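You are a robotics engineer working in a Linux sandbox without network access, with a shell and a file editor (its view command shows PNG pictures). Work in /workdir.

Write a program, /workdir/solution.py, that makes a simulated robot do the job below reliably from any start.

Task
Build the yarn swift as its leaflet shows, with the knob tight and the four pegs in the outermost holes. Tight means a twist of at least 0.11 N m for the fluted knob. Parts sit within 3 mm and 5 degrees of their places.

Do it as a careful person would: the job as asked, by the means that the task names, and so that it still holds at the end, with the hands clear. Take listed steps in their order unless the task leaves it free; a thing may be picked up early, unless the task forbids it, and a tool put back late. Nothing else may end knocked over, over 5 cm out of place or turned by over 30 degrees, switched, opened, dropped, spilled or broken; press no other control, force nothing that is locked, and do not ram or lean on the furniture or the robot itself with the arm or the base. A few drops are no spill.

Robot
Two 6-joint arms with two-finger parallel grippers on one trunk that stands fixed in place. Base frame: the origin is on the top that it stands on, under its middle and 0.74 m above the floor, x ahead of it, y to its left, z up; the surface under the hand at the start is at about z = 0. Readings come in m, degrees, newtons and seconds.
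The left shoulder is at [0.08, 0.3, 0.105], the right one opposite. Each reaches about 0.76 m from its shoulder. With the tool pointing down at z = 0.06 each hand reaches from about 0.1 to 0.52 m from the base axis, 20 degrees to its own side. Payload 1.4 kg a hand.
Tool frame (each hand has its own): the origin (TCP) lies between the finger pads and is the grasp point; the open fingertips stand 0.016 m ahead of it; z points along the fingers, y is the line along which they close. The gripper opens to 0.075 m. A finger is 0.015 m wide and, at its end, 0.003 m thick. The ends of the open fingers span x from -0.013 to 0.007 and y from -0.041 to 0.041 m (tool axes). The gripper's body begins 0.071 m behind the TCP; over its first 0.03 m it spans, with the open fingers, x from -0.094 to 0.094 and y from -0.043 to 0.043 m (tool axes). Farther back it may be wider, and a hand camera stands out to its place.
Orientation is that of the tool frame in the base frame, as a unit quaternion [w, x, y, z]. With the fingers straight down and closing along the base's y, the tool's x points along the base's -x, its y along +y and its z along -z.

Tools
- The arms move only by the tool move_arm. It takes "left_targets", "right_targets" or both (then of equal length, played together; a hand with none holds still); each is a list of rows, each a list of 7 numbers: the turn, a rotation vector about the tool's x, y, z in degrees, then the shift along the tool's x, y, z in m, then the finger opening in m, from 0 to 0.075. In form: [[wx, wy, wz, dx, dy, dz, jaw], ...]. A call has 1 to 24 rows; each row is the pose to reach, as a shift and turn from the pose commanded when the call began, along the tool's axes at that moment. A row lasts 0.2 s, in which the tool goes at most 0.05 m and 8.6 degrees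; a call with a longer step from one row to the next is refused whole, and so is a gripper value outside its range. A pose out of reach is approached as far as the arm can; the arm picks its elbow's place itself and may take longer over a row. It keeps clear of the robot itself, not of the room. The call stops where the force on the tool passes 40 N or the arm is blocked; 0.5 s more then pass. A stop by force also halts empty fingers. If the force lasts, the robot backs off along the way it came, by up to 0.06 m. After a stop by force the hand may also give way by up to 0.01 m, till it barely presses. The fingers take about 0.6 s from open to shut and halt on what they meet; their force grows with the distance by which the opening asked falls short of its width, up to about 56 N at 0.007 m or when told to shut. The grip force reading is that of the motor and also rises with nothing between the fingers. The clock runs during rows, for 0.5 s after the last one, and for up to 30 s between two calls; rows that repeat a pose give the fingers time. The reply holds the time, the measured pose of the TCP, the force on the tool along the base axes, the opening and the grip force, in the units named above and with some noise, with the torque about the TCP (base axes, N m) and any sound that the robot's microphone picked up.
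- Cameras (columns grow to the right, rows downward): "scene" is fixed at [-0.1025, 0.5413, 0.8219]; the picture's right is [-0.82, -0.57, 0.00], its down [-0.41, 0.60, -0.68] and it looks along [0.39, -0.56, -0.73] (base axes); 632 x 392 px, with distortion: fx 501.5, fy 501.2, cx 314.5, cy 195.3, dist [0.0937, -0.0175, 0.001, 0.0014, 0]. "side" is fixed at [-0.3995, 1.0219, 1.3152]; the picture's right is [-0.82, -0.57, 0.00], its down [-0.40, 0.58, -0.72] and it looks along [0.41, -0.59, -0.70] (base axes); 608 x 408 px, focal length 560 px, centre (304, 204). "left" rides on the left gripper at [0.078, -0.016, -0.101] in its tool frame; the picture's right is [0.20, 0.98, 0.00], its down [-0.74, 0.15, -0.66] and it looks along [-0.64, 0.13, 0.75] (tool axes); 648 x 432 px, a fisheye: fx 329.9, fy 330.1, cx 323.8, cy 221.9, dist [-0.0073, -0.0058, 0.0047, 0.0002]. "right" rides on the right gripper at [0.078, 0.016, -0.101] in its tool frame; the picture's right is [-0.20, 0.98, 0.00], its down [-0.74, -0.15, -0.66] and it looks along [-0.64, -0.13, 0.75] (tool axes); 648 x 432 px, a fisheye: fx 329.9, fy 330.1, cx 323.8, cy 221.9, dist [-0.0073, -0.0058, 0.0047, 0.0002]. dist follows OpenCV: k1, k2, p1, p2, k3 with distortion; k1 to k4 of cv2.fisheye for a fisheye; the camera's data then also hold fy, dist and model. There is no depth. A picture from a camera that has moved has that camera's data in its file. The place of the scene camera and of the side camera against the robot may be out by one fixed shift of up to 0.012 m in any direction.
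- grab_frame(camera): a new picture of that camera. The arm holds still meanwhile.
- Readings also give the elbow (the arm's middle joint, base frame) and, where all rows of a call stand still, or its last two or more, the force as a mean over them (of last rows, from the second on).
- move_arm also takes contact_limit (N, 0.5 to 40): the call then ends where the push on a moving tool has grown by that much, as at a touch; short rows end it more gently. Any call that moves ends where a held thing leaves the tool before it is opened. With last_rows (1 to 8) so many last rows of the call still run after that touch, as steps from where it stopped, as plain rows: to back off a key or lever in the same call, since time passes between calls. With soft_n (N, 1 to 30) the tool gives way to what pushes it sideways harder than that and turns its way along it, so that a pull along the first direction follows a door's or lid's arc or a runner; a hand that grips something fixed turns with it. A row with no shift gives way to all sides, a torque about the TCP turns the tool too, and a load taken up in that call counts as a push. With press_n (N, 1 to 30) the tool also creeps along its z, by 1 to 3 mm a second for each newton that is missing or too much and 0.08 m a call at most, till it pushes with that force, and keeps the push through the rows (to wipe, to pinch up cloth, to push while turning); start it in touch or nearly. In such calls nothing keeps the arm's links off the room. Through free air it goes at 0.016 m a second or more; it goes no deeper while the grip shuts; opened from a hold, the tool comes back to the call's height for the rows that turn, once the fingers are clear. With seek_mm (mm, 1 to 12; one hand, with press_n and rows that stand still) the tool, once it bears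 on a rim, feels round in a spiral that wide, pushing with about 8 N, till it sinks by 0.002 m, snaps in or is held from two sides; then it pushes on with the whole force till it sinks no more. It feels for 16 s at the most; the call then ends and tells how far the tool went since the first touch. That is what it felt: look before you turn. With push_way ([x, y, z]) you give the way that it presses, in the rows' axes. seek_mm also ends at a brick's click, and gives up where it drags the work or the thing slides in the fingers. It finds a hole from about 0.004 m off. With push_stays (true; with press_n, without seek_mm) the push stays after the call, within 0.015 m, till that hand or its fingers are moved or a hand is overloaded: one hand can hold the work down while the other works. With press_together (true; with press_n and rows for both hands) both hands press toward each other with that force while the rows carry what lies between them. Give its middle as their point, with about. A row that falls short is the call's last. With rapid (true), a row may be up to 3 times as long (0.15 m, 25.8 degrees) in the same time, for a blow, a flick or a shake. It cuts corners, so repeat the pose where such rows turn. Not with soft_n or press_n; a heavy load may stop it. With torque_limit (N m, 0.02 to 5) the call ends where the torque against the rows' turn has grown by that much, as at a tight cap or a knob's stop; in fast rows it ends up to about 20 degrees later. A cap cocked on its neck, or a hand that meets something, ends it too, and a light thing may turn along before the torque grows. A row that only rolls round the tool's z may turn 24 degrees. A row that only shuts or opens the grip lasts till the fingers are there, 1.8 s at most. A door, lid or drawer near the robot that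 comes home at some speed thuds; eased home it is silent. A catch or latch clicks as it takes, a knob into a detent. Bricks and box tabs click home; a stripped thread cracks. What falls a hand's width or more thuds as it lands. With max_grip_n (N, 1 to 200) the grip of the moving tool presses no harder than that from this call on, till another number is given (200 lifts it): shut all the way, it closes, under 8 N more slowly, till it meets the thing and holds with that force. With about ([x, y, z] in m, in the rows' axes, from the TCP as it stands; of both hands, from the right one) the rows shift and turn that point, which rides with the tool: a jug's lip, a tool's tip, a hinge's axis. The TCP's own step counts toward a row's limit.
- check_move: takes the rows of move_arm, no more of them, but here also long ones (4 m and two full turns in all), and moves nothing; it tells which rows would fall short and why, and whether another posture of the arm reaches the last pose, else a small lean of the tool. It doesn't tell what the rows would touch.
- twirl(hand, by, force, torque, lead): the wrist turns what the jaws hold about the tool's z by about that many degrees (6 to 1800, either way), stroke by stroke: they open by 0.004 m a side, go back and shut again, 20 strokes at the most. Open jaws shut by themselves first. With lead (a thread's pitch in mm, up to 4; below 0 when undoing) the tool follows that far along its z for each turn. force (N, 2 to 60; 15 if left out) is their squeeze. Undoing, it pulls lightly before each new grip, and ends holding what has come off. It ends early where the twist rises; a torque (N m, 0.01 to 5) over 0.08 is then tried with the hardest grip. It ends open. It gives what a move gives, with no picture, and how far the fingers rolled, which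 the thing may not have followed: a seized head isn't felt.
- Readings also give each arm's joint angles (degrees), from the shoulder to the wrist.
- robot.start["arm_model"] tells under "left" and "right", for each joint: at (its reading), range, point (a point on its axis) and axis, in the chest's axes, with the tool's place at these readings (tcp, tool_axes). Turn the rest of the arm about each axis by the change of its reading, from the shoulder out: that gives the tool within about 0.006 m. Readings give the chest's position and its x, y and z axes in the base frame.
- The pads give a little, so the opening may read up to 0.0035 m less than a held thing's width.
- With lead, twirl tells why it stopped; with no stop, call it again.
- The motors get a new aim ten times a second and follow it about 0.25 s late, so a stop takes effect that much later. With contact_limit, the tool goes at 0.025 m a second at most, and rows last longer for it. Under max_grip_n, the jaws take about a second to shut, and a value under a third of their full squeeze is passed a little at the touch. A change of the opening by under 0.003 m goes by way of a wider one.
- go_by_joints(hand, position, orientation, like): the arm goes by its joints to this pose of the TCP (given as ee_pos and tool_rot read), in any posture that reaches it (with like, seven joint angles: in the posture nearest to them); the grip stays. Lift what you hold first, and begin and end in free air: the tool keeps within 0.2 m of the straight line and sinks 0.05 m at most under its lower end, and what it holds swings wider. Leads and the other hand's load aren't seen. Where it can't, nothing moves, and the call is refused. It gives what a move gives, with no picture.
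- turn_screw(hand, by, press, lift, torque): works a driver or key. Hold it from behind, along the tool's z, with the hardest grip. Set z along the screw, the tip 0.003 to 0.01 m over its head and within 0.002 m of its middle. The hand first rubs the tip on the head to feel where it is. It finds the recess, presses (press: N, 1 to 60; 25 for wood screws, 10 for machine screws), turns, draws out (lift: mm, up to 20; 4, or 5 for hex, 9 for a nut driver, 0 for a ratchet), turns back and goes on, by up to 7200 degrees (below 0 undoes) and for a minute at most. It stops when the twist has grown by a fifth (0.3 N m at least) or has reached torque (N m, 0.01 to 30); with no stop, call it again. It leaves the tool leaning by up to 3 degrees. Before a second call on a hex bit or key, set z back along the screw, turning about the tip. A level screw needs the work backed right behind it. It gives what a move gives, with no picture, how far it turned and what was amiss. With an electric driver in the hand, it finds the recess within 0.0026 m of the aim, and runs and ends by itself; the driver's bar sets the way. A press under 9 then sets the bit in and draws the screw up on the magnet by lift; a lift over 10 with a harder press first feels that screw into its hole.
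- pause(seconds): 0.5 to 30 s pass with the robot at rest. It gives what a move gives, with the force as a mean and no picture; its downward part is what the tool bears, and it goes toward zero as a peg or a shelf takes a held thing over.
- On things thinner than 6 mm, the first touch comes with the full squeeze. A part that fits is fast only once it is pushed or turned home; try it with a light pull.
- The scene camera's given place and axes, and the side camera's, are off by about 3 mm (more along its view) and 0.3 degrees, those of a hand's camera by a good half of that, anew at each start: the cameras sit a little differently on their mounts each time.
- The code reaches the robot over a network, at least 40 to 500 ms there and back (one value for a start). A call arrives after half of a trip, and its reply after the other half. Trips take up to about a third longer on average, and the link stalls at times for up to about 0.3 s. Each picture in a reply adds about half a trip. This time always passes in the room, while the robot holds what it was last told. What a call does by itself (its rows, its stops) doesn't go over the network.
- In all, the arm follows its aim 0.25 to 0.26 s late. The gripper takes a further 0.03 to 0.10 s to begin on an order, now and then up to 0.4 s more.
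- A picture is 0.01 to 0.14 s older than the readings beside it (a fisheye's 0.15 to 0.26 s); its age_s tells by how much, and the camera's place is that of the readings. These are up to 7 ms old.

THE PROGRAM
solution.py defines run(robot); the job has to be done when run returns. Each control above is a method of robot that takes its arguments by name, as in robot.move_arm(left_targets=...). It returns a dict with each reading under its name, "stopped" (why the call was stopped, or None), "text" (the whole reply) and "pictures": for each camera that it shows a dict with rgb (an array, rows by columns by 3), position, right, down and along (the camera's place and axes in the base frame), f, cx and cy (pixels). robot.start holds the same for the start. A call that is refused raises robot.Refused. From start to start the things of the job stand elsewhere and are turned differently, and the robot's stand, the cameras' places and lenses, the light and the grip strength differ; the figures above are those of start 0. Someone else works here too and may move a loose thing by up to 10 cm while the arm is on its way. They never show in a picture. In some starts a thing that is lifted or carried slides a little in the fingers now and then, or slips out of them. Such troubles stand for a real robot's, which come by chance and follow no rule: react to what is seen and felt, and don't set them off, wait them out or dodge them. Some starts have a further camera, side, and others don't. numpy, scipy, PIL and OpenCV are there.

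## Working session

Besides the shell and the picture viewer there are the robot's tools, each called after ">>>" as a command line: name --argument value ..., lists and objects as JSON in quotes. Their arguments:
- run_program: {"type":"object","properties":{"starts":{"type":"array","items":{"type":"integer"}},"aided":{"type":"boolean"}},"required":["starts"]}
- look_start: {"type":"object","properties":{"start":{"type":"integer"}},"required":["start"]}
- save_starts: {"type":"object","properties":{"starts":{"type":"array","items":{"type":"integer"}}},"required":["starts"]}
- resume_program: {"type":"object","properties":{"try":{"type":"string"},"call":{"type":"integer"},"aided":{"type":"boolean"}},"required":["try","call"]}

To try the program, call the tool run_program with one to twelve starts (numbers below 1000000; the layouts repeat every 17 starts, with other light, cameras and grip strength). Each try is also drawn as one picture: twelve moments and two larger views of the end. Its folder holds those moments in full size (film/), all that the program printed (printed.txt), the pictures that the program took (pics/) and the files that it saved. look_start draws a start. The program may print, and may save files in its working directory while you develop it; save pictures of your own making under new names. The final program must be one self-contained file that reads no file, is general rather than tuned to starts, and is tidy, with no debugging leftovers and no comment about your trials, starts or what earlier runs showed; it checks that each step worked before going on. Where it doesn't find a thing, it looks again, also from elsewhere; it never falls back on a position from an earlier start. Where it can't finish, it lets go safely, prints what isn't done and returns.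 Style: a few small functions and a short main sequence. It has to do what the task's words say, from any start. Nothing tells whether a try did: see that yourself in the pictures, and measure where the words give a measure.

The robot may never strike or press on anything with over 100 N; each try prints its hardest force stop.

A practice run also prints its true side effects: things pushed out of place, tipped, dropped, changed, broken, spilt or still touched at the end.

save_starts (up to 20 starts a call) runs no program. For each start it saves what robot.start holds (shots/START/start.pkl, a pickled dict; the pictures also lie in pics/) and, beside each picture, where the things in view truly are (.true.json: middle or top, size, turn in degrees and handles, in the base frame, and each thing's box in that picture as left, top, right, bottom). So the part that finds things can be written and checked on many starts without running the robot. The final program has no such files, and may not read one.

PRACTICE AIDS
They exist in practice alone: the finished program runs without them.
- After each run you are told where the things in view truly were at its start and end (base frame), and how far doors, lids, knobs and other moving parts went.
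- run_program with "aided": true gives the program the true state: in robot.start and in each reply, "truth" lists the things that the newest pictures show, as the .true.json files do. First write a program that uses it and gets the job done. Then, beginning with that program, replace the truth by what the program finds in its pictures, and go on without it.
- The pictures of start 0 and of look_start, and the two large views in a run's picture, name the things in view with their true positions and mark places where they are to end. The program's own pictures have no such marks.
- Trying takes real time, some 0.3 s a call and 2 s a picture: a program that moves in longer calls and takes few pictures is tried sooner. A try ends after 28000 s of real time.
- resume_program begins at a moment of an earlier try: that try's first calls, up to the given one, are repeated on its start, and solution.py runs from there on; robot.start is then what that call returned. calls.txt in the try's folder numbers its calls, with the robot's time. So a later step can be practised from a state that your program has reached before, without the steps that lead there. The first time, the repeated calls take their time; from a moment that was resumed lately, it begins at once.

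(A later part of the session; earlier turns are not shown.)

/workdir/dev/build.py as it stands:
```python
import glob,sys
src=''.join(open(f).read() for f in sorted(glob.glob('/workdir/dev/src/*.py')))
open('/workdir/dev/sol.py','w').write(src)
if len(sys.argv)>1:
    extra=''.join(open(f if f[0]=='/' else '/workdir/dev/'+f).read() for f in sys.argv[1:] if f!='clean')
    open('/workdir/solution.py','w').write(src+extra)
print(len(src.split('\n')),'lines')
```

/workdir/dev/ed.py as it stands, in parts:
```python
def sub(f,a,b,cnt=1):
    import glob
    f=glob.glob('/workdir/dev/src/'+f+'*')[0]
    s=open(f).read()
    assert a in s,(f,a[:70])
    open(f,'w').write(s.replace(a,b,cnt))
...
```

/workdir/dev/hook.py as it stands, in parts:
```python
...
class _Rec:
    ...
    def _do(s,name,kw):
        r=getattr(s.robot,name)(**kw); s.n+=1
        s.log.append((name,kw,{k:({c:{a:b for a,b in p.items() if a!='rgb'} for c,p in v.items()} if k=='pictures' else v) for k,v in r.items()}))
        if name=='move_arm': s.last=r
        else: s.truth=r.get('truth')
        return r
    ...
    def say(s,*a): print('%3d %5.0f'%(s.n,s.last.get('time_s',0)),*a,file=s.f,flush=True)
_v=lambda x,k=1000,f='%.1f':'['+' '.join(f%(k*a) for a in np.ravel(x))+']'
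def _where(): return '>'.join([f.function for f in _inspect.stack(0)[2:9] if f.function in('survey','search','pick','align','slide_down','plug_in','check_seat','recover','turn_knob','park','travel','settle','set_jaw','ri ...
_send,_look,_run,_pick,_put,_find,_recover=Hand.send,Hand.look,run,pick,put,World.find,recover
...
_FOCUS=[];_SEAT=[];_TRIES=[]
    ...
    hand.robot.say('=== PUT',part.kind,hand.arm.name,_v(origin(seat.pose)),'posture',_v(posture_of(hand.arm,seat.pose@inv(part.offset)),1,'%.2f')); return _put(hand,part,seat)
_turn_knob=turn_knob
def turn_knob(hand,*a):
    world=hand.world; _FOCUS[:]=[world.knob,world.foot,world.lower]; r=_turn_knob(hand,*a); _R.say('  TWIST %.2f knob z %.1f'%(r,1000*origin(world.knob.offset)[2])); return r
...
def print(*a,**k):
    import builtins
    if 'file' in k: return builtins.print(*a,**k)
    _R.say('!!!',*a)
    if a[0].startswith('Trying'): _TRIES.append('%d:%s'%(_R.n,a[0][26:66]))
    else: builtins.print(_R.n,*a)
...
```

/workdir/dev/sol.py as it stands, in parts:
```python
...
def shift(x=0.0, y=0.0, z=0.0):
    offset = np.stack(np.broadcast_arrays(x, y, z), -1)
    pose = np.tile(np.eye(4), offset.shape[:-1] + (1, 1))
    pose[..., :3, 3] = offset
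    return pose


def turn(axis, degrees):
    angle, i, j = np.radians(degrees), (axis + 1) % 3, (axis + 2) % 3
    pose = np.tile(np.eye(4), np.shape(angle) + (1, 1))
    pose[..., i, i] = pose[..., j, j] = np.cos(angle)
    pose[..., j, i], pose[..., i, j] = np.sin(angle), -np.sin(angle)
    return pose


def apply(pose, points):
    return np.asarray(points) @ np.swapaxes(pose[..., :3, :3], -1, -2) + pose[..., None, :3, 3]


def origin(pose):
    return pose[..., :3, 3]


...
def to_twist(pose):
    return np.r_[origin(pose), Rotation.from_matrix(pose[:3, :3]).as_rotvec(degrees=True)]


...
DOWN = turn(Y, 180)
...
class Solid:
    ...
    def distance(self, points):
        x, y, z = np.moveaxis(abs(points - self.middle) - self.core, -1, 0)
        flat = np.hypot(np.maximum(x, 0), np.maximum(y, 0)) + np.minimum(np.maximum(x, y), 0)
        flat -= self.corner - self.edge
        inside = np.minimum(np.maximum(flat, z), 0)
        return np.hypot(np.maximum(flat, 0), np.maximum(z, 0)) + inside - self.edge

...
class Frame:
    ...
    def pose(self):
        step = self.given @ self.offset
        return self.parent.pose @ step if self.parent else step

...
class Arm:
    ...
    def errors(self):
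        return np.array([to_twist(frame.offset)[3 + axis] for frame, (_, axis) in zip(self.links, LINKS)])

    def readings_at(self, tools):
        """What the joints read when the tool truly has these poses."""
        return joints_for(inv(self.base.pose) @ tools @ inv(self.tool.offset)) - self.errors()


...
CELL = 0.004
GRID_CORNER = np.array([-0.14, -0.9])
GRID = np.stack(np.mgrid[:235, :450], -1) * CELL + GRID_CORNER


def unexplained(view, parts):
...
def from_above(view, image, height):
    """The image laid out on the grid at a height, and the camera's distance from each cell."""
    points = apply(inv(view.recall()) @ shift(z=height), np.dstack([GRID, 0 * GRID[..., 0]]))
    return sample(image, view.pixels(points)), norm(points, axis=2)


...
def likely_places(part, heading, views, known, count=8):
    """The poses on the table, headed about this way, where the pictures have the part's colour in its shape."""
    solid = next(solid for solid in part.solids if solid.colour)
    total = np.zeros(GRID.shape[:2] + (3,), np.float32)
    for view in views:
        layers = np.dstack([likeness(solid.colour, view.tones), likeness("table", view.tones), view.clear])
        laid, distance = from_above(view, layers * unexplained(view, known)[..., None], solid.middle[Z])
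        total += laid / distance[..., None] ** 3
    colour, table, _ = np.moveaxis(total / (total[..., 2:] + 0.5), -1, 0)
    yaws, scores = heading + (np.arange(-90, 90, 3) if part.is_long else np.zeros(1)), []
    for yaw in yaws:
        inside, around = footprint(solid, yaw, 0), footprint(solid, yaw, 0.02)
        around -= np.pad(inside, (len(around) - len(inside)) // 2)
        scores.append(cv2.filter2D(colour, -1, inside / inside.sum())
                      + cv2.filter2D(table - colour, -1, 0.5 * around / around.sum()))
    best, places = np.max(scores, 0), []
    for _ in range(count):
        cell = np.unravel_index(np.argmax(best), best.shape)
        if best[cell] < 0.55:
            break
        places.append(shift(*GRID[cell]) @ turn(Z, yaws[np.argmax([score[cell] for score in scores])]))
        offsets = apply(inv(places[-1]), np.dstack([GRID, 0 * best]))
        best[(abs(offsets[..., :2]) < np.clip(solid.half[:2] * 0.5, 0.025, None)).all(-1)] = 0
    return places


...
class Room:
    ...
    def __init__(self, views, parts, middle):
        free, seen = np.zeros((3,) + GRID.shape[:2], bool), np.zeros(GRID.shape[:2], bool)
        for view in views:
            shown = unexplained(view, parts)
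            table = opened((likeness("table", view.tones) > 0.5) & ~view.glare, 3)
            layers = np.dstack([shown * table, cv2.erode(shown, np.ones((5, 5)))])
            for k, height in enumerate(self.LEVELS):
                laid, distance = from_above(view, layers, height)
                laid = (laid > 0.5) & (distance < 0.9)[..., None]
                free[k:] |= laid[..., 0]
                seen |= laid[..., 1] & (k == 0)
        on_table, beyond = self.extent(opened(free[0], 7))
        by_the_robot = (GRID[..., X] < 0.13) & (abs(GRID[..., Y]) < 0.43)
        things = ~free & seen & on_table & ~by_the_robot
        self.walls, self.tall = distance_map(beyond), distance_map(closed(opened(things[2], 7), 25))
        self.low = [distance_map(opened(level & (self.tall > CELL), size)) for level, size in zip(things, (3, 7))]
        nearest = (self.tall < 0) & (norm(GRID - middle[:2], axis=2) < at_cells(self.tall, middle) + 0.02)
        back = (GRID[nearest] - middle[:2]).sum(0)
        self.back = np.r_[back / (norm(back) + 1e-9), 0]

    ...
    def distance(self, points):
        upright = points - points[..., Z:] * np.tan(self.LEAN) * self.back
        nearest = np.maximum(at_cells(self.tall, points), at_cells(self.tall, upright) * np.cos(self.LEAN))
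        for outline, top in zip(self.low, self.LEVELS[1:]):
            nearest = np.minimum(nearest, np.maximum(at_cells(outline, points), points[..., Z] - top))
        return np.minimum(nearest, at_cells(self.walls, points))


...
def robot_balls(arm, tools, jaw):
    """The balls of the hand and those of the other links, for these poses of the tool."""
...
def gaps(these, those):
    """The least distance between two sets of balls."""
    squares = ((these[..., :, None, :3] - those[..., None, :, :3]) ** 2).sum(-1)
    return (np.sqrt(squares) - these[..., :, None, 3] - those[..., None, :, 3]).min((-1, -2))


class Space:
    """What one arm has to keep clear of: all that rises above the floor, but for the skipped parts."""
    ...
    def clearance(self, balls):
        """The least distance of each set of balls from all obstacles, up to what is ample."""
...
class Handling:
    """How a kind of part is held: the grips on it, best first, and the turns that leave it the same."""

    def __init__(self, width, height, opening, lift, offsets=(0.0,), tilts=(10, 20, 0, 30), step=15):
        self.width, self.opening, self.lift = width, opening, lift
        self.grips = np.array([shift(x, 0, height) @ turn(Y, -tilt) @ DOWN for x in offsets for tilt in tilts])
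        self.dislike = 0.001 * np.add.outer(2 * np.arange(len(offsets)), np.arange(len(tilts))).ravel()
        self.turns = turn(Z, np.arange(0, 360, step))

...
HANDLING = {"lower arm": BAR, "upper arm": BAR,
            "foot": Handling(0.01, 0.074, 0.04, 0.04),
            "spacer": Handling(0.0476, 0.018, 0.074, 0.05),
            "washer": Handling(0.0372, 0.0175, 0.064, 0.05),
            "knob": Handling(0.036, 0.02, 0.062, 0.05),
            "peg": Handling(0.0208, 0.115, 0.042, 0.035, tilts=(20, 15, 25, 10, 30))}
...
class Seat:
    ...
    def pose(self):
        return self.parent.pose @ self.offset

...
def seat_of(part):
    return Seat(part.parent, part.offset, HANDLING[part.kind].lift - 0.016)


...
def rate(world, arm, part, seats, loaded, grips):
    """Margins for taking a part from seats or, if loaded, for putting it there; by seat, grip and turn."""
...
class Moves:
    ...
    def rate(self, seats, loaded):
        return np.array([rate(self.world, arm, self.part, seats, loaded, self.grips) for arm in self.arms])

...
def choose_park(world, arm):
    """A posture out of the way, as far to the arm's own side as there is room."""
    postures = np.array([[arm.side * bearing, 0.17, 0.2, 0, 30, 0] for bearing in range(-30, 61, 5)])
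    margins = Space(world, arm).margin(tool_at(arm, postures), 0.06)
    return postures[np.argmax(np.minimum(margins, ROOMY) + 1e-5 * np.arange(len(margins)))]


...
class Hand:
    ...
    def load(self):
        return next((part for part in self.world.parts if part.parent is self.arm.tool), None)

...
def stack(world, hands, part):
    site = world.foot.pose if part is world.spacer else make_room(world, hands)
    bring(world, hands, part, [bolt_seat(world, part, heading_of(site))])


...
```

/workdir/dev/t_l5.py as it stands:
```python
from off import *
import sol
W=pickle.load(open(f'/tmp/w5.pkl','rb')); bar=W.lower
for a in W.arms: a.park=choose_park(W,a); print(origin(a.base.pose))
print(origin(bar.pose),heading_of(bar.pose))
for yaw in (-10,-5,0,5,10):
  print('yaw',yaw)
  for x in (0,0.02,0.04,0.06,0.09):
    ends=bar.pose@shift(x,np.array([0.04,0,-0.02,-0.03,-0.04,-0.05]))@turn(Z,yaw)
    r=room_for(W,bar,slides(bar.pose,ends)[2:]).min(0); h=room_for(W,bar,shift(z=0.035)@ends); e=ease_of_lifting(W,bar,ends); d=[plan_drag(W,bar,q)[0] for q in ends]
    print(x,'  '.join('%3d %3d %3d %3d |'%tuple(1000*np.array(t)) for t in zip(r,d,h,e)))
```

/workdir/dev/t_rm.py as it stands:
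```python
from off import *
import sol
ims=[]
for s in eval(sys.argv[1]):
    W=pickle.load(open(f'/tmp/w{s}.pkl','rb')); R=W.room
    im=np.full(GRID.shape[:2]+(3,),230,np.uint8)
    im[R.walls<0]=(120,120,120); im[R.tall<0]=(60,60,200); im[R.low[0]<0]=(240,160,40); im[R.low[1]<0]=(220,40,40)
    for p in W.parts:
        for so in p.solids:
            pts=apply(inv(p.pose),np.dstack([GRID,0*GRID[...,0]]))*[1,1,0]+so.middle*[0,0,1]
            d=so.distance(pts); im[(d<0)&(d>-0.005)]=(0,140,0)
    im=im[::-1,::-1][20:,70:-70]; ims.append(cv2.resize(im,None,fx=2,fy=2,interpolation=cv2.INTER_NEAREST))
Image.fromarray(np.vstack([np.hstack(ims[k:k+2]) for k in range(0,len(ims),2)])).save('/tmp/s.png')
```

View /tmp/s.png

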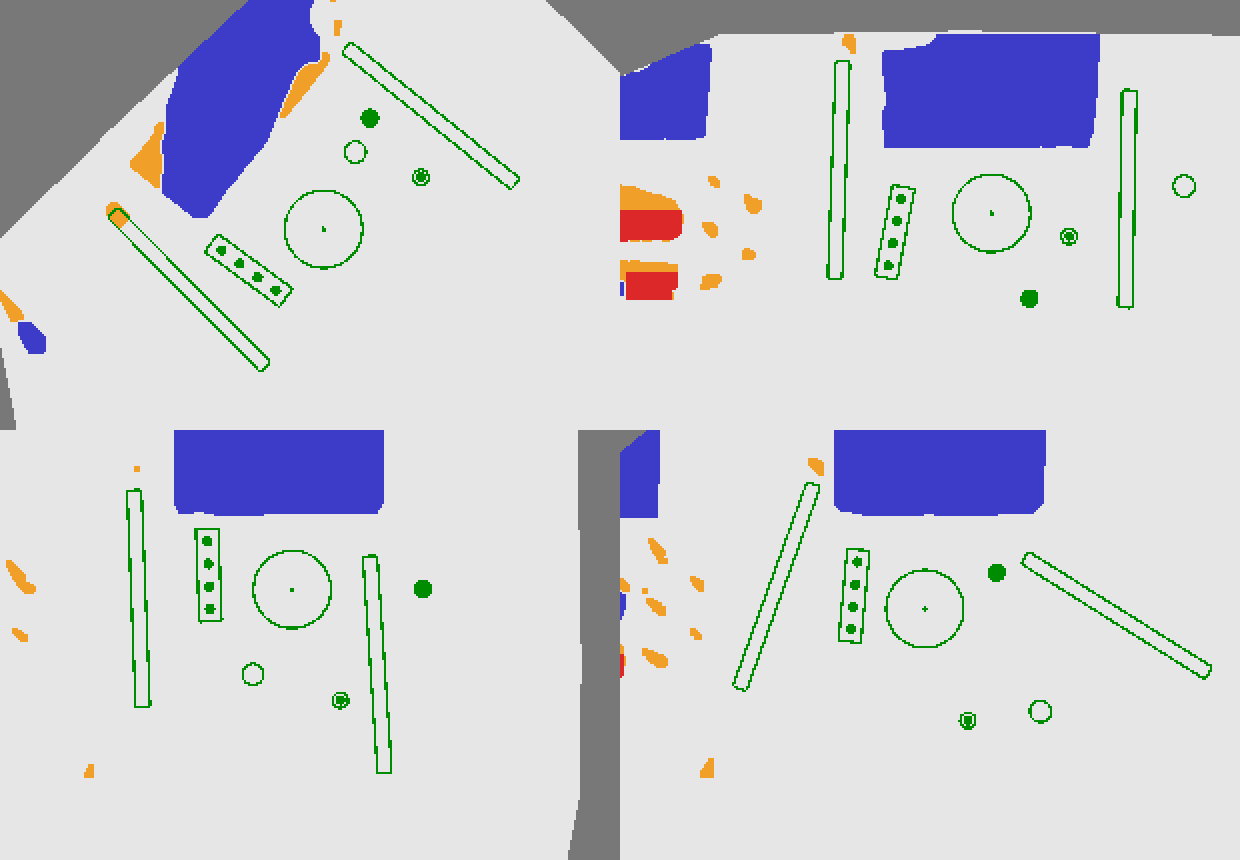

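```bash
cd /workdir/dev; export OMP_NUM_THREADS=1 OPENBLAS_NUM_THREADS=1; cat t_det.py; cat ed.py; python - <<'EOF'
from ed import *
sub('40','''GRID = np.stack(np.mgrid[:235, :450], -1) * CELL + GRID_CORNER
''','''GRID = np.stack(np.mgrid[:235, :450], -1) * CELL + GRID_CORNER
GRID_POINTS = np.dstack([GRID, np.zeros(GRID.shape[:2])])
''')
sub('40','''shift(z=height), np.dstack([GRID, 0 * GRID[..., 0]]))''','''shift(z=height), GRID_POINTS)''')
sub('40','''np.dstack([GRID, 0 * best]))''','''GRID_POINTS)''')
sub('40','''        things = ~free & seen & on_table & ~by_the_robot
''','''        by_a_part = [part.solids[0].distance(apply(inv(part.pose), GRID_POINTS)) < 0.015 for part in parts]
        things = ~free & seen & on_table & ~by_the_robot & ~np.any(by_a_part, 0)
''')
EOF
python build.py
```

```text
import sys; sys.path.insert(0,'/workdir/dev')
from off import *
def build(s,verbose=True):
    start,pics,T=survey_log(s); W=World(start); arms={a.name:a for a in W.arms}; tone={}; V=[]; t0=time.time()
    for i,(n,p) in enumerate(pics):
        if i==6: continue
        arms[n].note(camera_pose(p)@inv(arms[n].mount)); v=View(arms[n],p,0,tone.get(n)); tone[n]=v.table; V.append(v)
    out=[]
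    for p in W.parts[:7]:
        ok=W.find(p,V); out.append(f"{p.kind[:5]}{'' if ok else ' FAIL'} {int(100*max(W.debug))}")
    t1=time.time()
    W.tell_arms_apart(V); out.append(str(tuple(map(int,W.debug))))
    err=[]
    for p in W.parts[:7]:
        t=[t for t in T if KIND.get(t['name'])==p.kind]
        if t: err.append(((origin(p.pose)-origin(true_pose(t[0])))[:2]*1000).round(0).astype(int).tolist())
    t2=time.time(); W.room=Room(V,W.known(),origin(W.foot.pose))
    if verbose: print(s,' '.join(out),' '.join('%d,%d'%tuple(x) for x in err),np.round([t1-t0,t2-t1,time.time()-t2],1),flush=True)
    return W,V,T
def roomim(W):
    im=np.full(GRID.shape[:2]+(3,),230,np.uint8)
    for m,c in zip(W.room.low+[W.room.tall,W.room.walls],((150,200,150),(200,160,80),(120,60,60),(60,60,60))): im[m<0]=c
    for p in W.known():
        for so in p.solids: im[so.distance(apply(inv(p.pose),np.dstack([GRID,0*GRID[...,0]]))*[1,1,0]+so.middle)<0]=(0,0,200)
    return im[::-1,::-1].copy()
if __name__=='__main__':
    ims=[]
    for s in eval(sys.argv[1]):
        W,V,T=build(s); im=roomim(W); cv2.putText(im,str(s%17),(5,25),0,0.9,(0,0,0),2); ims.append(im)
        pickle.dump(W,open(f'/tmp/w{s%17}.pkl','wb'))
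    save(sys.argv[2],grid(ims,3))
def sub(f,a,b,cnt=1):
    import glob
    f=glob.glob('/workdir/dev/src/'+f+'*')[0]
    s=open(f).read()
    assert a in s,(f,a[:70])
    open(f,'w').write(s.replace(a,b,cnt))
def cut(f,a,b,new):
    """replaces from the start of a up to the start of b (b None: to the end)"""
    import glob
    f=glob.glob('/workdir/dev/src/'+f+'*')[0]
    s=open(f).read(); i=s.index(a); j=len(s) if b is None else s.index(b,i+1)
    open(f,'w').write(s[:i]+new+s[j:])
1904 lines
```

```bash
cd /workdir/dev; export OMP_NUM_THREADS=1 OPENBLAS_NUM_THREADS=1; ls /workdir/runs | grep -E '^01[78]' | tr '\n' ' '; (python t_det.py "range(17,26)" /tmp/a.png > /tmp/a.txt 2>&1 &  python t_det.py "range(26,34)" /tmp/b.png > /tmp/b.txt 2>&1; wait); cat /tmp/a.txt /tmp/b.txt; python t_l5.py
```

```text
017_start17 017_start18 017_start19 017_start20 017_start21 017_start22 018_start23 018_start24 018_start25 018_start26 018_start27 018_start28 018_start29 018_start30 018_start31 018_start32 018_start33 17 foot 91 lower 90 upper 95 block 97 space 71 washe 69 knob 88 (64, 7) -2,1 -3,2 -4,0 -3,2 -3,-1 -3,2 -3,1 [16.6  1.5  0.7]
18 foot 92 lower 93 upper 93 block 96 space 87 washe 82 knob 95 (82, 5) -1,-2 -2,-1 -1,-2 -1,-1 -1,-2 1,-3 -1,-1 [11.1  1.3  0.6]
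19 foot 92 lower 88 upper 81 block 97 space 97 washe 83 knob 97 (10, 86) 0,0 -2,0 -1,1 -1,0 -1,0 -1,0 -1,1 [24.8  1.6  0.7]
20 foot 94 lower 83 upper 79 block 98 space 95 washe 91 knob 95 (3, 50) 0,0 -2,-1 1,1 -1,1 -2,1 -1,1 1,2 [43.5  1.7  0.6]
21 foot 96 lower 82 upper 87 block 92 space 98 washe 77 knob 93 (101, 5) 2,0 2,-1 0,-1 2,-1 0,-2 1,-2 0,-2 [27.9  1.5  0.6]
22 foot 90 lower 95 upper 88 block 97 space 96 washe 75 knob 80 (21, 1) -1,1 -1,2 -1,0 -1,2 -1,1 -1,1 -2,1 [11.9  1.5  0.7]
23 foot 97 lower 89 upper 89 block 96 space 91 washe 76 knob 96 (106, 10) -1,2 -4,3 -1,0 -2,3 -3,2 0,2 -3,0 [12.4  1.3  0.5]
24 foot 96 lower 94 upper 96 block 98 space 92 washe 80 knob 95 (75, 2) -2,-1 -2,0 -3,-1 -2,-1 -3,-2 -3,-2 -3,-1 [13.   1.4  0.5]
25 foot 94 lower 89 upper 94 block 97 space 86 washe 92 knob 96 (77, 8) -2,2 -3,2 -3,2 -2,1 -3,1 -3,1 -4,2 [6.  1.1 0.5]
26 foot 92 lower 89 upper 94 block 93 space 90 washe 80 knob 93 (76, 7) 0,-2 0,-2 -1,-3 0,-2 0,-2 0,-3 -1,-2 [11.4  1.1  0.6]
27 foot 95 lower 86 upper 83 block 97 space 92 washe 83 knob 96 (2, 78) -4,1 -3,0 -6,1 -5,2 -4,0 -4,1 -4,1 [25.6  1.5  0.7]
28 foot 97 lower 94 upper 95 block 98 space 80 washe 82 knob 94 (70, 8) -1,0 -1,0 0,-1 -1,0 -1,0 0,0 -1,0 [15.   1.8  0.7]
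29 foot 94 lower 84 upper 77 block 96 space 86 washe 82 knob 94 (4, 79) 0,0 -3,-1 0,3 0,1 -2,1 -1,0 -2,1 [41.6  1.5  0.8]
30 foot 90 lower 87 upper 93 block 98 space 76 washe 84 knob 96 (58, 4) 0,-1 -2,0 -2,-1 -1,0 -2,-1 -1,0 -2,0 [14.3  1.2  0.5]
31 foot 92 lower 90 upper 94 block 97 space 78 washe 89 knob 96 (74, 7) -1,-1 -1,-1 -1,-2 -1,-1 -1,0 -1,-2 -3,-1 [11.9  1.2  0.6]
32 foot 97 lower 89 upper 89 block 97 space 93 washe 81 knob 96 (0, 66) -7,2 -6,3 -9,4 -8,4 -7,2 -6,3 -7,4 [12.8  1.7  0.8]
33 foot 88 lower 90 upper 93 block 96 space 93 washe 90 knob 96 (78, 9) 0,1 0,1 0,1 -1,1 0,0 -1,1 0,1 [9.1 1.4 0.6]
[0.0466 0.3018 0.1002]
[ 0.0537 -0.3023  0.1026]
[0.1379 0.2393 0.    ] 44.64923945897108
yaw -10
0 -19 -19 -23 -14 |   13  13 -17 -18 |   13  13  -2  -2 |   12  11   7   3 |    1   1   1   0 |   -5  -5  -5  -6 |
0.02 -19 -19 -26 -15 |   13  13 -20 -14 |   14   8  -5  -5 |    9   8   3   3 |    1   1   1   0 |  -14 -14 -14 -14 |
0.04 -19 -19 -30 -30 |    9   9 -20 -19 |   13   8  -8  -8 |    6   6   0   0 |   -4  -4  -4  -4 |  -18 -18 -18 -18 |
0.06 -19 -19 -33 -29 |    6   6 -20 -16 |   13  -1 -10 -10 |    6  -2  -2  -2 |    1  -2   1   0 |  -14 -14 -14 -14 |
0.09 -19 -19 -37 -36 |    0   0 -20 -20 |   13   2 -15 -15 |   12  -2  -8  -8 |    4  -8   0   0 |   -5 -19  -5  -6 |
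yaw -5
0 -19 -19 -20 -20 |   13  13 -14 -14 |   14  14   3   2 |    8   8   8   5 |    2   2   2   2 |   -3  -3  -3  -4 |
0.02 -19 -19 -22 -22 |   13  13 -15 -16 |   14  14   1   1 |   14   8  11  10 |   15   8  15   7 |    5   5   9   5 |
0.04 -19 -19 -23 -18 |   13  13 -17 -17 |   14   8   0   0 |   15   8   9   9 |   15   2  15  15 |    4  -2   4   3 |
0.06 -19 -19 -25 -17 |   13  13 -18 -16 |   14   4  -2  -2 |   14  -1   7   7 |   15  -2  15  15 |    4  -4   4   3 |
0.09 -19 -19 -27 -19 |   12  10 -17 -17 |   14   4  -3  -3 |   14   0   5   5 |   15  -4  15  12 |    9 -14   9   9 |
yaw 0
0 -17 -17 -20 -20 |   13  13 -10 -10 |    2   2   2   3 |   -2  -2  -2  -1 |   -7  -7  -7  -4 |  -11 -11  -9  -6 |
0.02 -17 -17 -20 -16 |   13  13 -10 -10 |   14  14   9   8 |   13   8  14  14 |   10   8  10  10 |    6   6   8   8 |
0.04 -17 -17 -20 -19 |   13  13 -10 -10 |   14  14   9   8 |   15   8  18  18 |   16   5  24  15 |    6   0  17   8 |
0.06 -17 -17 -20 -14 |   13  13 -10 -10 |   14  14   9   8 |   14   7  18  18 |   15  -1  24  16 |    6  -3  17   7 |
0.09 -18 -18 -20 -20 |   13  13  -6  -6 |   14  13  10  10 |   14   4  20  15 |   15  -1  25  14 |    7  -9  18   7 |
yaw 5
0 -16 -16 -20 -19 |    5   5  -4  -5 |   -5  -5  -5  -3 |   -9  -9  -9  -4 |  -11 -11  -9  -4 |  -12 -12  -9  -6 |
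0.02 -14 -14 -20 -16 |   14  14  -3  -3 |   11  11  12  13 |    8   8   9  10 |    5   5   8   8 |    3   2   7   3 |
0.04 -13 -13 -20 -20 |   14  14  -1  -1 |   15  15  18  18 |   15  15  25  19 |   14   4  23  10 |    5   0  16   1 |
0.06 -11 -11 -20 -17 |   14  14   0   0 |   14  14  20  19 |   15  15  25  19 |   13   7  22  10 |    3  -1  15   1 |
0.09  -8  -8 -20 -20 |   14  14   5   5 |   14  14  23  19 |   15  13  25  16 |   11   4  20   9 |    1  -1  14   2 |
yaw 10
0 -15 -15 -20 -20 |   -2  -2  -2   0 |   -8  -8  -8  -4 |  -10 -10  -9  -4 |  -11 -11  -9  -4 |  -12 -12  -9  -5 |
0.02 -12 -12 -20 -15 |   13  13   4   4 |    7   7  11  11 |    5   5   9   9 |    3   3   8   7 |    1   1   8   0 |
0.04  -8  -8 -20 -17 |   14  14   8   8 |   14  14  25  19 |   13  13  25  19 |   11  11  20  15 |    1   1  14   7 |
0.06  -5  -5 -20 -17 |   14  14  11  11 |   15  15  25  19 |   16  16  25  19 |    7   7  18  15 |   -2  -2  13   5 |
0.09   0   0 -14 -14 |   14  14  17  17 |   15  12  25  19 |   12  12  21  19 |    2   2  15  10 |   -6  -6  11   2 |
```

```bash
cd /workdir/dev; export OMP_NUM_THREADS=1 OPENBLAS_NUM_THREADS=1; (timeout 560 python t_dry.py "[5,6,0,1,2,3,4,7]" > /tmp/a.txt 2>&1 &  timeout 560 python t_dry.py "[12,16,11,8,9,10,13,14,15]" > /tmp/b.txt 2>&1; wait); cat /tmp/a.txt /tmp/b.txt
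```

```text
5 R:spa DRAG[50 -3 14 m15] L:low |0.30/8 mv30 R:foo L:low L7 |0.09/1 R:upp |0.09/1 R:was |0.06/1 R:kno stroke180 |0.06/1 R:peg |0.07/1 L:peg |0.07/1 R:peg |0.06/1 R:peg calls 161 t 65
6 L:spa |0.78/59 mv94 L:foo L:low |0.34/1 L:upp |0.34/1 R:was |0.34/1 R:kno stroke120 |0.34/1 L:peg |0.34/1 L:peg |0.34/1 L:peg |0.34/1 L:peg R:peg calls 154 t 28
0 R:spa |0.14/2 L:low |0.07/1 R:upp |0.07/1 R:was |0.02/1 R:kno stroke180 |0.00/1 R:peg |0.00/1 R:peg |0.00/1 L:peg |0.00/1 R:peg calls 135 t 14
1 R:spa |1.30/44 mv80 R:foo R:low |0.61/1 R:upp |0.60/1 R:was |0.46/1 R:kno stroke180 |0.01/1 R:peg |0.01/1 R:peg |0.01/1 R:peg |0.01/1 R:peg calls 140 t 24
2 R:spa |1.14/59 mv80 R:foo L:low |0.73/2 R:upp |0.73/2 R:was |0.70/2 R:kno stroke180 |0.69/2 L:peg |0.69/2 L:peg |0.69/2 R:peg |0.00/1 R:peg calls 144 t 29
3 L:spa |0.55/59 mv42 R:foo L:low |0.31/1 R:upp |0.31/1 L:was |0.27/1 L:kno stroke120 |0.27/1 L:peg |0.63/1 L:peg |0.63/1 R:peg |0.00/1 R:peg calls 145 t 28
4 L:spa |0.40/59 L:low |0.40/1 L:upp |0.40/1 L:was |0.40/1 R:kno L:kno stroke180 |0.06/1 L:peg |0.06/1 L:peg |0.06/1 L:peg |0.06/1 L:peg calls 141 t 31
7 R:spa |0.38/59 L:low |0.38/1 R:upp |0.38/1 R:was |0.34/1 R:kno stroke180 |0.34/1 L:peg |0.34/1 L:peg |0.34/1 L:peg |0.00/1 R:peg calls 134 t 28
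12 <no hand can bring the spacer to its place.> <no hand can bring the spacer to its place.> FAILED no hand can bring the spacer to its place calls 2 t 4
16 R:spa DRAG[31 0 0 m14] R:upp |1.64/59 mv117 R:foo L:low |1.14/59 R:upp |1.14/59 <no hand can bring the washer to its place.> |1.14/59 <no hand can bring the washer to its place.> |1.14/59 FAILED no hand can bring the washer to its place calls 70 t 65
11 R:spa |0.26/14 mv33 L:foo L:low |0.04/1 R:upp |0.04/1 R:was |0.03/1 R:kno stroke180 |0.03/1 L:peg |0.03/1 L:peg |0.03/1 R:peg |0.03/1 L:peg calls 146 t 15
8 R:spa |0.56/59 L:low |0.56/1 R:upp |0.56/1 R:was |0.01/1 R:kno stroke180 |0.01/1 L:peg |0.02/1 R:peg |0.04/1 L:peg |0.01/1 R:peg calls 135 t 28
9 L:spa |0.26/3 mv45 L:foo L:low |0.02/1 L:upp |0.01/1 L:was |0.01/1 L:kno stroke180 |0.00/1 L:peg |0.00/1 L:peg |0.00/1 L:peg |0.00/1 L:peg calls 138 t 13
10 R:spa |0.66/59 mv45 R:foo L:low |0.42/1 R:upp |0.37/1 R:was |0.36/1 R:kno stroke120 |0.36/1 L:peg |0.36/1 L:peg |0.36/1 L:peg |0.34/1 L:peg R:peg calls 156 t 28
13 R:spa |0.97/59 mv42 R:foo L:low R:low |0.01/1 R:upp |0.01/1 R:was |0.00/1 R:kno stroke180 |0.00/1 R:peg |0.00/1 R:peg |0.00/1 R:peg |0.00/1 R:peg calls 152 t 29
14 R:spa |0.00/1 L:low |0.00/1 R:upp |0.00/1 R:was |0.00/1 R:kno stroke180 |0.00/1 R:peg |0.00/1 R:peg |0.00/1 L:peg |0.02/1 R:peg calls 136 t 12
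15 L:spa |0.01/2 L:low |0.01/1 R:upp |0.01/1 L:was |0.01/1 L:kno stroke180 |0.01/1 L:peg L13 |0.01/1 L:peg |0.01/1 L:peg |0.01/1 L:peg calls 135 t 17
```

```bash
cd /workdir/dev; export OMP_NUM_THREADS=1 OPENBLAS_NUM_THREADS=1; cat > t_x.py <<'EOF'
from off import *
import sol
for s,k in ((12,'spacer'),(16,'washer')):
    W=pickle.load(open(f'/tmp/w{s}.pkl','rb')); p=getattr(W,k)
    for a in W.arms: a.park=choose_park(W,a)
    print(s,k,origin(p.pose),[round(norm((origin(p.pose)-origin(a.base.pose))[:2]),3) for a in W.arms])
    h=HANDLING[k]
    for a in W.arms:
        r=rate(W,a,p,[seat_of(p)],False,h.grips)[0]
        print(a.name); print((1000*r).round().astype(int))
    print('room',W.room.distance(origin(p.pose)[None]+[[0,0,0.0],[0,0,0.05],[0,0,0.1]]))
EOF
python t_x.py; python t_rm.py "[12,16,1,2]"
```

```text
12 spacer [ 0.1552 -0.2231 -0.    ] [np.float64(0.534), np.float64(0.114)]
left
[[-123 -123 -123 -124 -124 -125 -126 -126 -125 -125 -124 -124 -123 -123 -123 -122 -122 -122 -122 -122 -122 -122 -122 -123]
 [-123 -123 -124 -124 -125 -125 -126 -126 -125 -125 -124 -124 -123 -123 -123 -122 -122 -122  -21  -26 -122 -122 -122 -123]
 [-123 -123 -123 -124 -124 -125 -110 -116  -83 -124 -124 -123 -123 -123 -123 -122 -122 -122 -122 -122 -122 -122 -122 -122]
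 [-123 -123 -124 -124 -125 -125 -126 -126 -125 -125 -124 -124 -123 -123 -123   -5  -10  -11  -14  -19  -23  -22  -27 -123]]
right
[[  -7  -25  -42  -63  -58  -35  -23  -18  -22  -23  -30  -33  -32  -66 -100 -125  -91  -57  -23  -32  -25  -23  -19  -10]
 [  -9  -32  -46  -74  -61  -43  -20  -22  -25  -23  -28  -27  -55  -81 -107 -128 -102  -76  -49  -21  -26  -24  -24  -18]
 [   0  -13  -33  -47  -46  -32  -14  -20  -22  -24  -30  -38  -38  -43  -90 -121  -73  -29  -40  -35  -24  -21  -13   -1]
 [ -23  -31  -60  -74  -62  -44  -23  -28  -26  -25  -26  -50  -72  -92 -112 -129 -110  -90  -69  -47  -21  -23  -28  -26]]
room [0.3992 0.3992 0.4048]
16 washer [ 0.1205 -0.1987  0.    ] [np.float64(0.504), np.float64(0.119)]
left
[[-123 -123 -124 -124 -125 -125 -126 -126 -125 -124 -124 -124 -123 -123 -123 -122 -122 -122 -122 -122 -122 -122 -122 -123]
 [-123 -123 -124 -124 -125 -125 -126 -126 -125 -125 -124 -124 -123 -123  -12  -12  -13  -14  -15  -20  -20  -20  -20  -16]
 [-123 -123  -41  -17  -49  -82 -115 -111  -78  -45  -35  -44 -123 -123 -122 -122 -122 -122 -122 -122 -122 -122 -122 -123]
 [-123 -123 -124 -124 -125 -125 -126 -126 -125 -125 -124 -124 -123 -123   -2   -2   -6  -12  -15  -20  -22  -23  -34  -38]]
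right
[[  -7   -1  -17  -27  -50  -59  -43  -25  -20  -20  -21  -19  -24  -29  -62  -96 -130  -96  -62  -28  -25  -21  -20  -13]
 [ -13   -7  -18  -42  -59  -70  -45  -32  -21  -21  -17  -18  -25  -53  -80 -106 -132 -103  -77  -51  -23  -22  -21  -16]
 [  -1   -1   -5  -20  -36  -43  -35  -21  -21  -23  -23  -23  -27  -32  -37  -81 -128  -84  -40  -34  -29  -21  -14   -8]
 [ -19  -15  -25  -46  -62  -74  -58  -28  -22  -21  -15  -24  -49  -72  -93 -113 -133 -108  -89  -68  -46  -21  -23  -23]]
room [0.304  0.304  0.3179]
```

View /tmp/s.png

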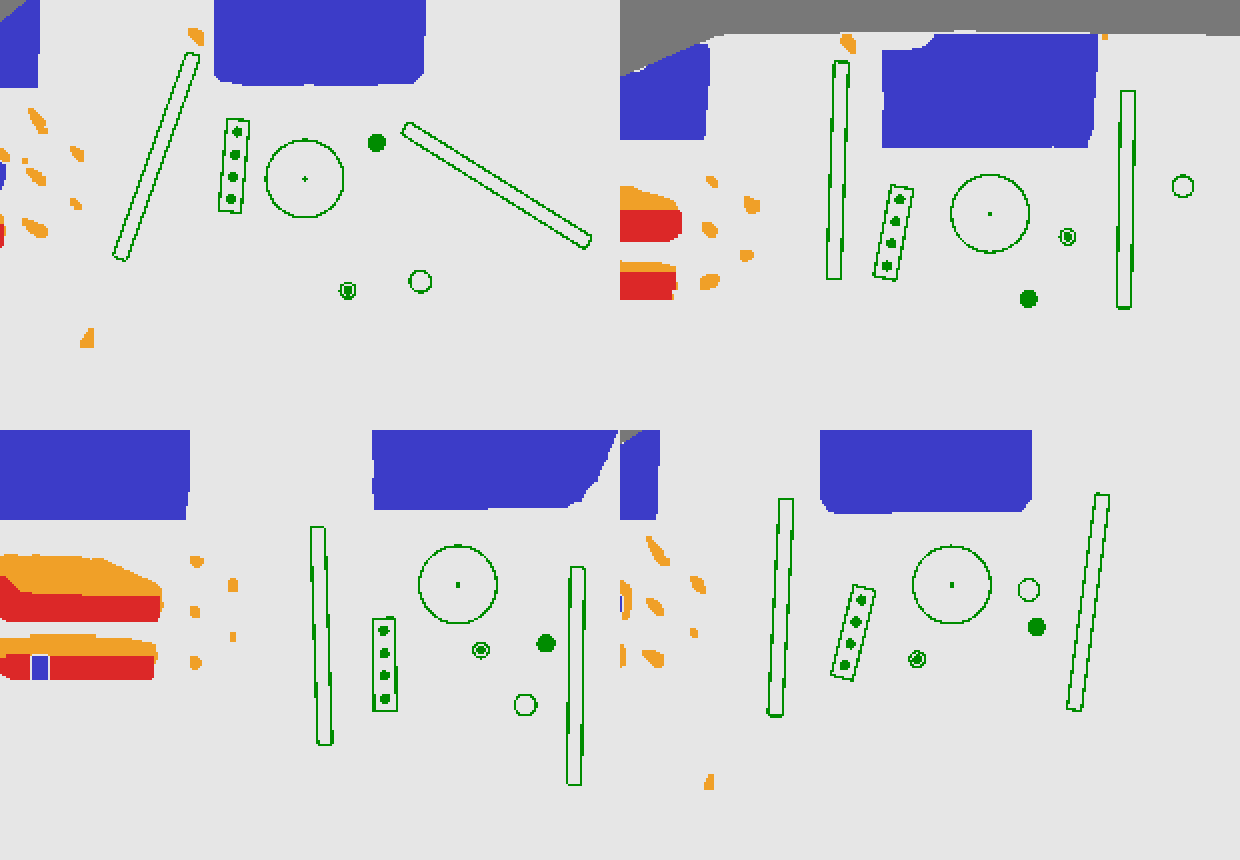

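```bash
cd /workdir/dev; export OMP_NUM_THREADS=1 OPENBLAS_NUM_THREADS=1; cat > t_x.py <<'EOF'
from off import *
import sol
for s,k in ((12,'spacer'),(16,'washer')):
    W=pickle.load(open(f'/tmp/w{s}.pkl','rb')); p=getattr(W,k)
    for a in W.arms: a.park=choose_park(W,a)
    a=W.arms[1]; h=HANDLING[k]; print(s,k,origin(a.base.pose),a.errors())
    S=Space(W,a,[p],floor=0.003)
    for tilt in (10,0,-10,-20):
      for hd in (-30,-15,0,15,30,45):
        out=[]
        for rise in (0,0.05):
            T=(shift(z=rise)@p.pose@turn(Z,hd)@shift(z=0.018)@turn(Y,-tilt)@DOWN)[None]
            j=a.readings_at(T)[0]; hand,links=robot_balls(a,T,h.opening)
            c=np.array([S.clearance(b[None,None])[0] for b in hand[0]]); cl=np.array([S.clearance(b[None,None])[0] for b in links[0,2:]])
            out.append('j%s hand %d(#%d) link %d own %d'%(np.round(j).astype(int),1000*c.min(),c.argmin(),1000*cl.min(),1000*gaps(hand[:,-1:],links[:,:3])[0]))
        print(tilt,hd,' | '.join(out))
EOF
python t_x.py
```

```text
12 spacer [ 0.0686 -0.2978  0.1011] [ 0.3347  0.2266 -1.1998  3.6371 -1.7358 -2.0752]
10 -30 j[ 34 -36 152  56  -7  66] hand -18(#12) link 25 own 96 | j[ 34 -37 142  68  -7  66] hand -8(#10) link 25 own 86
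10 -15 j[ 35 -35 152  54  -6  52] hand -9(#12) link 25 own 75 | j[ 35 -37 142  66  -6  52] hand -3(#10) link 25 own 63
10 0 j[ 36 -35 152  52  -4  38] hand -6(#23) link 25 own 54 | j[ 36 -37 142  64  -4  38] hand 7(#10) link 25 own 38
10 15 j[ 38 -35 152  51  -2  25] hand -24(#23) link 25 own 33 | j[ 38 -37 142  63  -2  25] hand -16(#23) link 25 own 14
10 30 j[ 39 -35 152  50   0  12] hand -41(#23) link 25 own 17 | j[ 39 -37 142  62   0  12] hand -24(#23) link 25 own -7
10 45 j[ 41 -35 152  50   2  -1] hand -62(#23) link 25 own 7 | j[ 41 -37 142  62   2  -1] hand -24(#23) link 25 own -21
0 -30 j[ 22 -29 151  55   2  55] hand -12(#12) link 25 own 81 | j[ 23 -31 140  68   2  55] hand -7(#10) link 25 own 73
0 -15 j[ 26 -26 149  54   2  43] hand 0(#12) link 25 own 62 | j[ 26 -29 139  67   2  43] hand 1(#10) link 25 own 52
0 0 j[ 29 -24 148  53   2  32] hand 0(#23) link 25 own 43 | j[ 29 -27 138  66   2  32] hand 12(#23) link 25 own 31
0 15 j[ 33 -23 148  53   2  21] hand -13(#23) link 25 own 25 | j[ 33 -26 138  66   2  21] hand -4(#23) link 25 own 10
0 30 j[ 37 -22 147  52   2  10] hand -32(#23) link 25 own 11 | j[ 37 -26 137  65   2  10] hand -9(#23) link 25 own -8
0 45 j[ 42 -22 147  52   2  -1] hand -46(#23) link 25 own 2 | j[ 42 -25 137  65   2  -1] hand -9(#23) link 25 own -19
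-10 -30 j[ 14 -20 148  56   9  46] hand -5(#10) link 25 own 67 | j[ 14 -24 139  69   9  46] hand -5(#10) link 25 own 63
-10 -15 j[ 19 -16 146  56   7  36] hand 6(#10) link 25 own 51 | j[ 19 -20 137  69   7  37] hand 6(#10) link 25 own 45
-10 0 j[ 25 -13 144  56   6  27] hand 11(#23) link 25 own 34 | j[ 25 -18 135  69   6  27] hand 16(#7) link 25 own 27
-10 15 j[ 30 -11 143  56   4  18] hand -4(#23) link 25 own 19 | j[ 30 -16 134  69   4  18] hand 10(#23) link 25 own 9
-10 30 j[ 36 -10 142  56   3   9] hand -18(#23) link 25 own 6 | j[ 36 -15 133  69   3   9] hand 3(#23) link 25 own -5
-10 45 j[ 42 -10 142  56   1   0] hand -28(#23) link 25 own 0 | j[ 42 -15 133  69   1   0] hand 2(#23) link 25 own -15
-20 -30 j[  8  -9 145  57  14  39] hand -1(#10) link 25 own 56 | j[  8 -15 137  71  14  39] hand -1(#10) link 25 own 54
-20 -15 j[ 15  -5 142  58  11  31] hand 7(#7) link 25 own 42 | j[ 15 -11 134  71  12  31] hand 7(#7) link 25 own 40
-20 0 j[ 22  -2 140  59   9  23] hand 15(#7) link 25 own 29 | j[ 22  -8 132  72   9  23] hand 15(#7) link 25 own 25
-20 15 j[ 28   0 138  59   6  15] hand 8(#23) link 25 own 16 | j[ 28  -6 130  72   6  15] hand 24(#7) link 25 own 11
-20 30 j[ 35   1 137  60   4   8] hand -1(#23) link 25 own 5 | j[ 35  -5 129  73   4   8] hand 19(#23) link 25 own 0
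-20 45 j[ 42   1 136  60   1   0] hand -8(#23) link 25 own -2 | j[ 42  -5 129  73   1   0] hand 14(#0) link 25 own -8
16 washer [ 0.0661 -0.304   0.1013] [-0.0485  0.532  -0.3613  1.6436  1.0772  1.9522]
10 -30 j[ 55 -34 151  61 -10  83] hand -18(#10) link 25 own 126 | j[ 55 -36 140  73 -10  83] hand -6(#10) link 25 own 117
10 -15 j[ 56 -34 151  58 -10  68] hand -12(#12) link 25 own 107 | j[ 55 -36 140  71 -10  68] hand -5(#10) link 25 own 97
10 0 j[ 56 -34 151  56  -9  54] hand -6(#12) link 25 own 87 | j[ 56 -36 140  68  -9  54] hand 0(#10) link 25 own 75
10 15 j[ 57 -34 151  54  -7  40] hand 2(#12) link 25 own 65 | j[ 57 -36 140  66  -7  40] hand 8(#10) link 25 own 51
10 30 j[ 59 -34 151  52  -5  26] hand -16(#23) link 25 own 44 | j[ 59 -35 140  65  -5  26] hand -2(#23) link 25 own 27
10 45 j[ 60 -33 151  51  -3  13] hand -27(#23) link 25 own 26 | j[ 60 -35 140  64  -3  13] hand -24(#23) link 25 own 4
0 -30 j[ 42 -31 151  59   0  70] hand -13(#12) link 25 own 109 | j[ 41 -34 141  72   0  69] hand -7(#10) link 25 own 104
0 -15 j[ 44 -28 150  57   0  57] hand -7(#12) link 25 own 91 | j[ 44 -31 140  70   0  56] hand -3(#10) link 25 own 84
0 0 j[ 47 -26 149  56   0  45] hand 0(#12) link 25 own 72 | j[ 46 -29 138  69   0  44] hand 3(#10) link 25 own 64
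0 15 j[ 50 -24 147  55   0  33] hand 10(#23) link 25 own 53 | j[ 50 -27 137  68   0  33] hand 13(#10) link 25 own 43
0 30 j[ 54 -22 147  54   0  22] hand -4(#23) link 25 own 35 | j[ 53 -25 137  67   0  21] hand 5(#23) link 25 own 22
0 45 j[ 58 -21 146  54   0  11] hand -19(#23) link 25 own 19 | j[ 57 -24 136  67   0  10] hand -7(#23) link 25 own 2
-10 -30 j[ 30 -25 151  58   8  58] hand -12(#12) link 25 own 92 | j[ 30 -29 141  72   8  58] hand -7(#10) link 25 own 90
-10 -15 j[ 35 -20 148  57   7  47] hand -2(#12) link 25 own 77 | j[ 35 -24 139  71   7  47] hand -1(#10) link 25 own 73
-10 0 j[ 40 -16 146  57   6  37] hand 7(#10) link 25 own 61 | j[ 39 -20 136  71   6  37] hand 7(#10) link 25 own 55
-10 15 j[ 45 -13 143  57   5  27] hand 18(#10) link 25 own 44 | j[ 45 -17 134  70   4  27] hand 17(#7) link 25 own 37
-10 30 j[ 50 -11 142  57   3  18] hand 7(#23) link 25 own 28 | j[ 50 -15 133  70   3  18] hand 17(#0) link 25 own 20
-10 45 j[ 56  -9 141  57   2   8] hand -7(#23) link 25 own 15 | j[ 56 -14 132  71   1   8] hand 8(#23) link 25 own 4
-20 -30 j[ 22 -16 150  58  15  48] hand -9(#12) link 25 own 77 | j[ 22 -21 141  72  15  48] hand -8(#10) link 25 own 76
-20 -15 j[ 28 -10 146  58  13  39] hand 0(#10) link 25 own 65 | j[ 28 -16 137  72  13  39] hand 0(#7) link 25 own 63
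-20 0 j[ 35  -6 142  59  11  31] hand 12(#8) link 19 own 51 | j[ 34 -11 134  73  11  31] hand 7(#7) link 25 own 49
-20 15 j[ 41  -2 139  60   8  22] hand 15(#19) link 9 own 38 | j[ 41  -8 131  73   8  22] hand 16(#7) link 25 own 35
-20 30 j[ 48   0 137  61   6  14] hand 16(#18) link 18 own 24 | j[ 48  -5 129  74   5  14] hand 16(#0) link 25 own 20
-20 45 j[ 55   2 135  62   3   7] hand 8(#23) link 25 own 12 | j[ 54  -4 128  74   3   6] hand 10(#0) link 25 own 8
```

```bash
cd /workdir/dev; export OMP_NUM_THREADS=1 OPENBLAS_NUM_THREADS=1; python - <<'EOF'
from ed import *
sub('50','tilts=(10, 20, 0, 30), step=15','tilts=(10, 20, 0, 30, -10, -20), step=15')
sub('50','''"foot": Handling(0.01, 0.074, 0.04, 0.04),''','''"foot": Handling(0.01, 0.074, 0.04, 0.04, tilts=(10, 20, 0, 30)),''')
s=open('hook.py').read()
s=s.replace("'pick','align','slide_down'","'pick','drag','align','slide_down'")
s=s.replace("        r=getattr(s.robot,name)(**kw); s.n+=1\n","        if s.n>1100: raise RuntimeError('call limit')\n        r=getattr(s.robot,name)(**kw); s.n+=1\n")
s=s.replace("_turn_knob=turn_knob\n","""_drag=drag
def drag(world,hands,part,end):
    _FOCUS[:]=[part]; _SEAT[:]=[]; _R.say('=== DRAG',part.kind,_v(origin(part.pose)),'by',_v(to_twist(inv(part.pose)@end)*[1000,1000,1000,1,1,1],1)); return _drag(world,hands,part,end)
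_choose_site=choose_site
def choose_site(W):
    s=_choose_site(W); _R.say('  SITE %.2f/%d'%W.debug,_v(origin(s)-origin(W.foot.pose)),'margins',_v(W.margins,1000,'%.0f')); return s
_turn_knob=turn_knob
""")
s=s.replace("if a[0].startswith('Trying'): _TRIES.append('%d:%s'%(_R.n,a[0][26:66]))","if a[0].startswith(('Trying','Beginning')): _TRIES.append('%d:%s'%(_R.n,a[0].split('because the ')[-1][:40]))")
open('hook.py','w').write(s)
EOF
python build.py; (timeout 560 python t_dry.py "[12,4,13]" > /tmp/a.txt 2>&1 &  timeout 560 python t_dry.py "[16,6]" > /tmp/b.txt 2>&1; wait); cat /tmp/a.txt /tmp/b.txt
```

```text
1904 lines
12 R:spa |0.76/59 mv80 R:foo L:low |0.35/1 R:upp |0.34/1 R:was |0.34/1 L:kno stroke120 |0.34/1 L:peg |0.34/1 L:peg |0.34/1 L:peg |0.06/1 R:peg calls 146 t 31
4 L:spa |0.40/59 L:low |0.40/1 L:upp |0.40/1 L:was |0.40/1 R:kno L:kno stroke180 |0.06/1 L:peg |0.06/1 L:peg |0.06/1 L:peg |0.06/1 L:peg calls 141 t 35
13 R:spa |0.97/59 mv42 R:foo L:low R:low |0.01/1 R:upp |0.01/1 R:was |0.00/1 R:kno stroke180 |0.00/1 R:peg |0.00/1 R:peg |0.00/1 R:peg |0.00/1 R:peg calls 152 t 35
16 R:spa DRAG[31 0 0 m14] R:upp |1.61/59 mv87 R:foo L:low |1.16/59 R:upp |1.12/59 <no hand can bring the washer to its place.> |1.12/59 <no hand can bring the washer to its place.> |1.12/59 FAILED no hand can bring the washer to its place calls 71 t 70
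6 L:spa |0.78/59 mv94 L:foo L:low |0.34/1 L:upp |0.34/1 R:was |0.34/1 R:kno stroke120 |0.34/1 L:peg |0.34/1 L:peg |0.34/1 L:peg |0.34/1 L:peg R:peg calls 154 t 36
```

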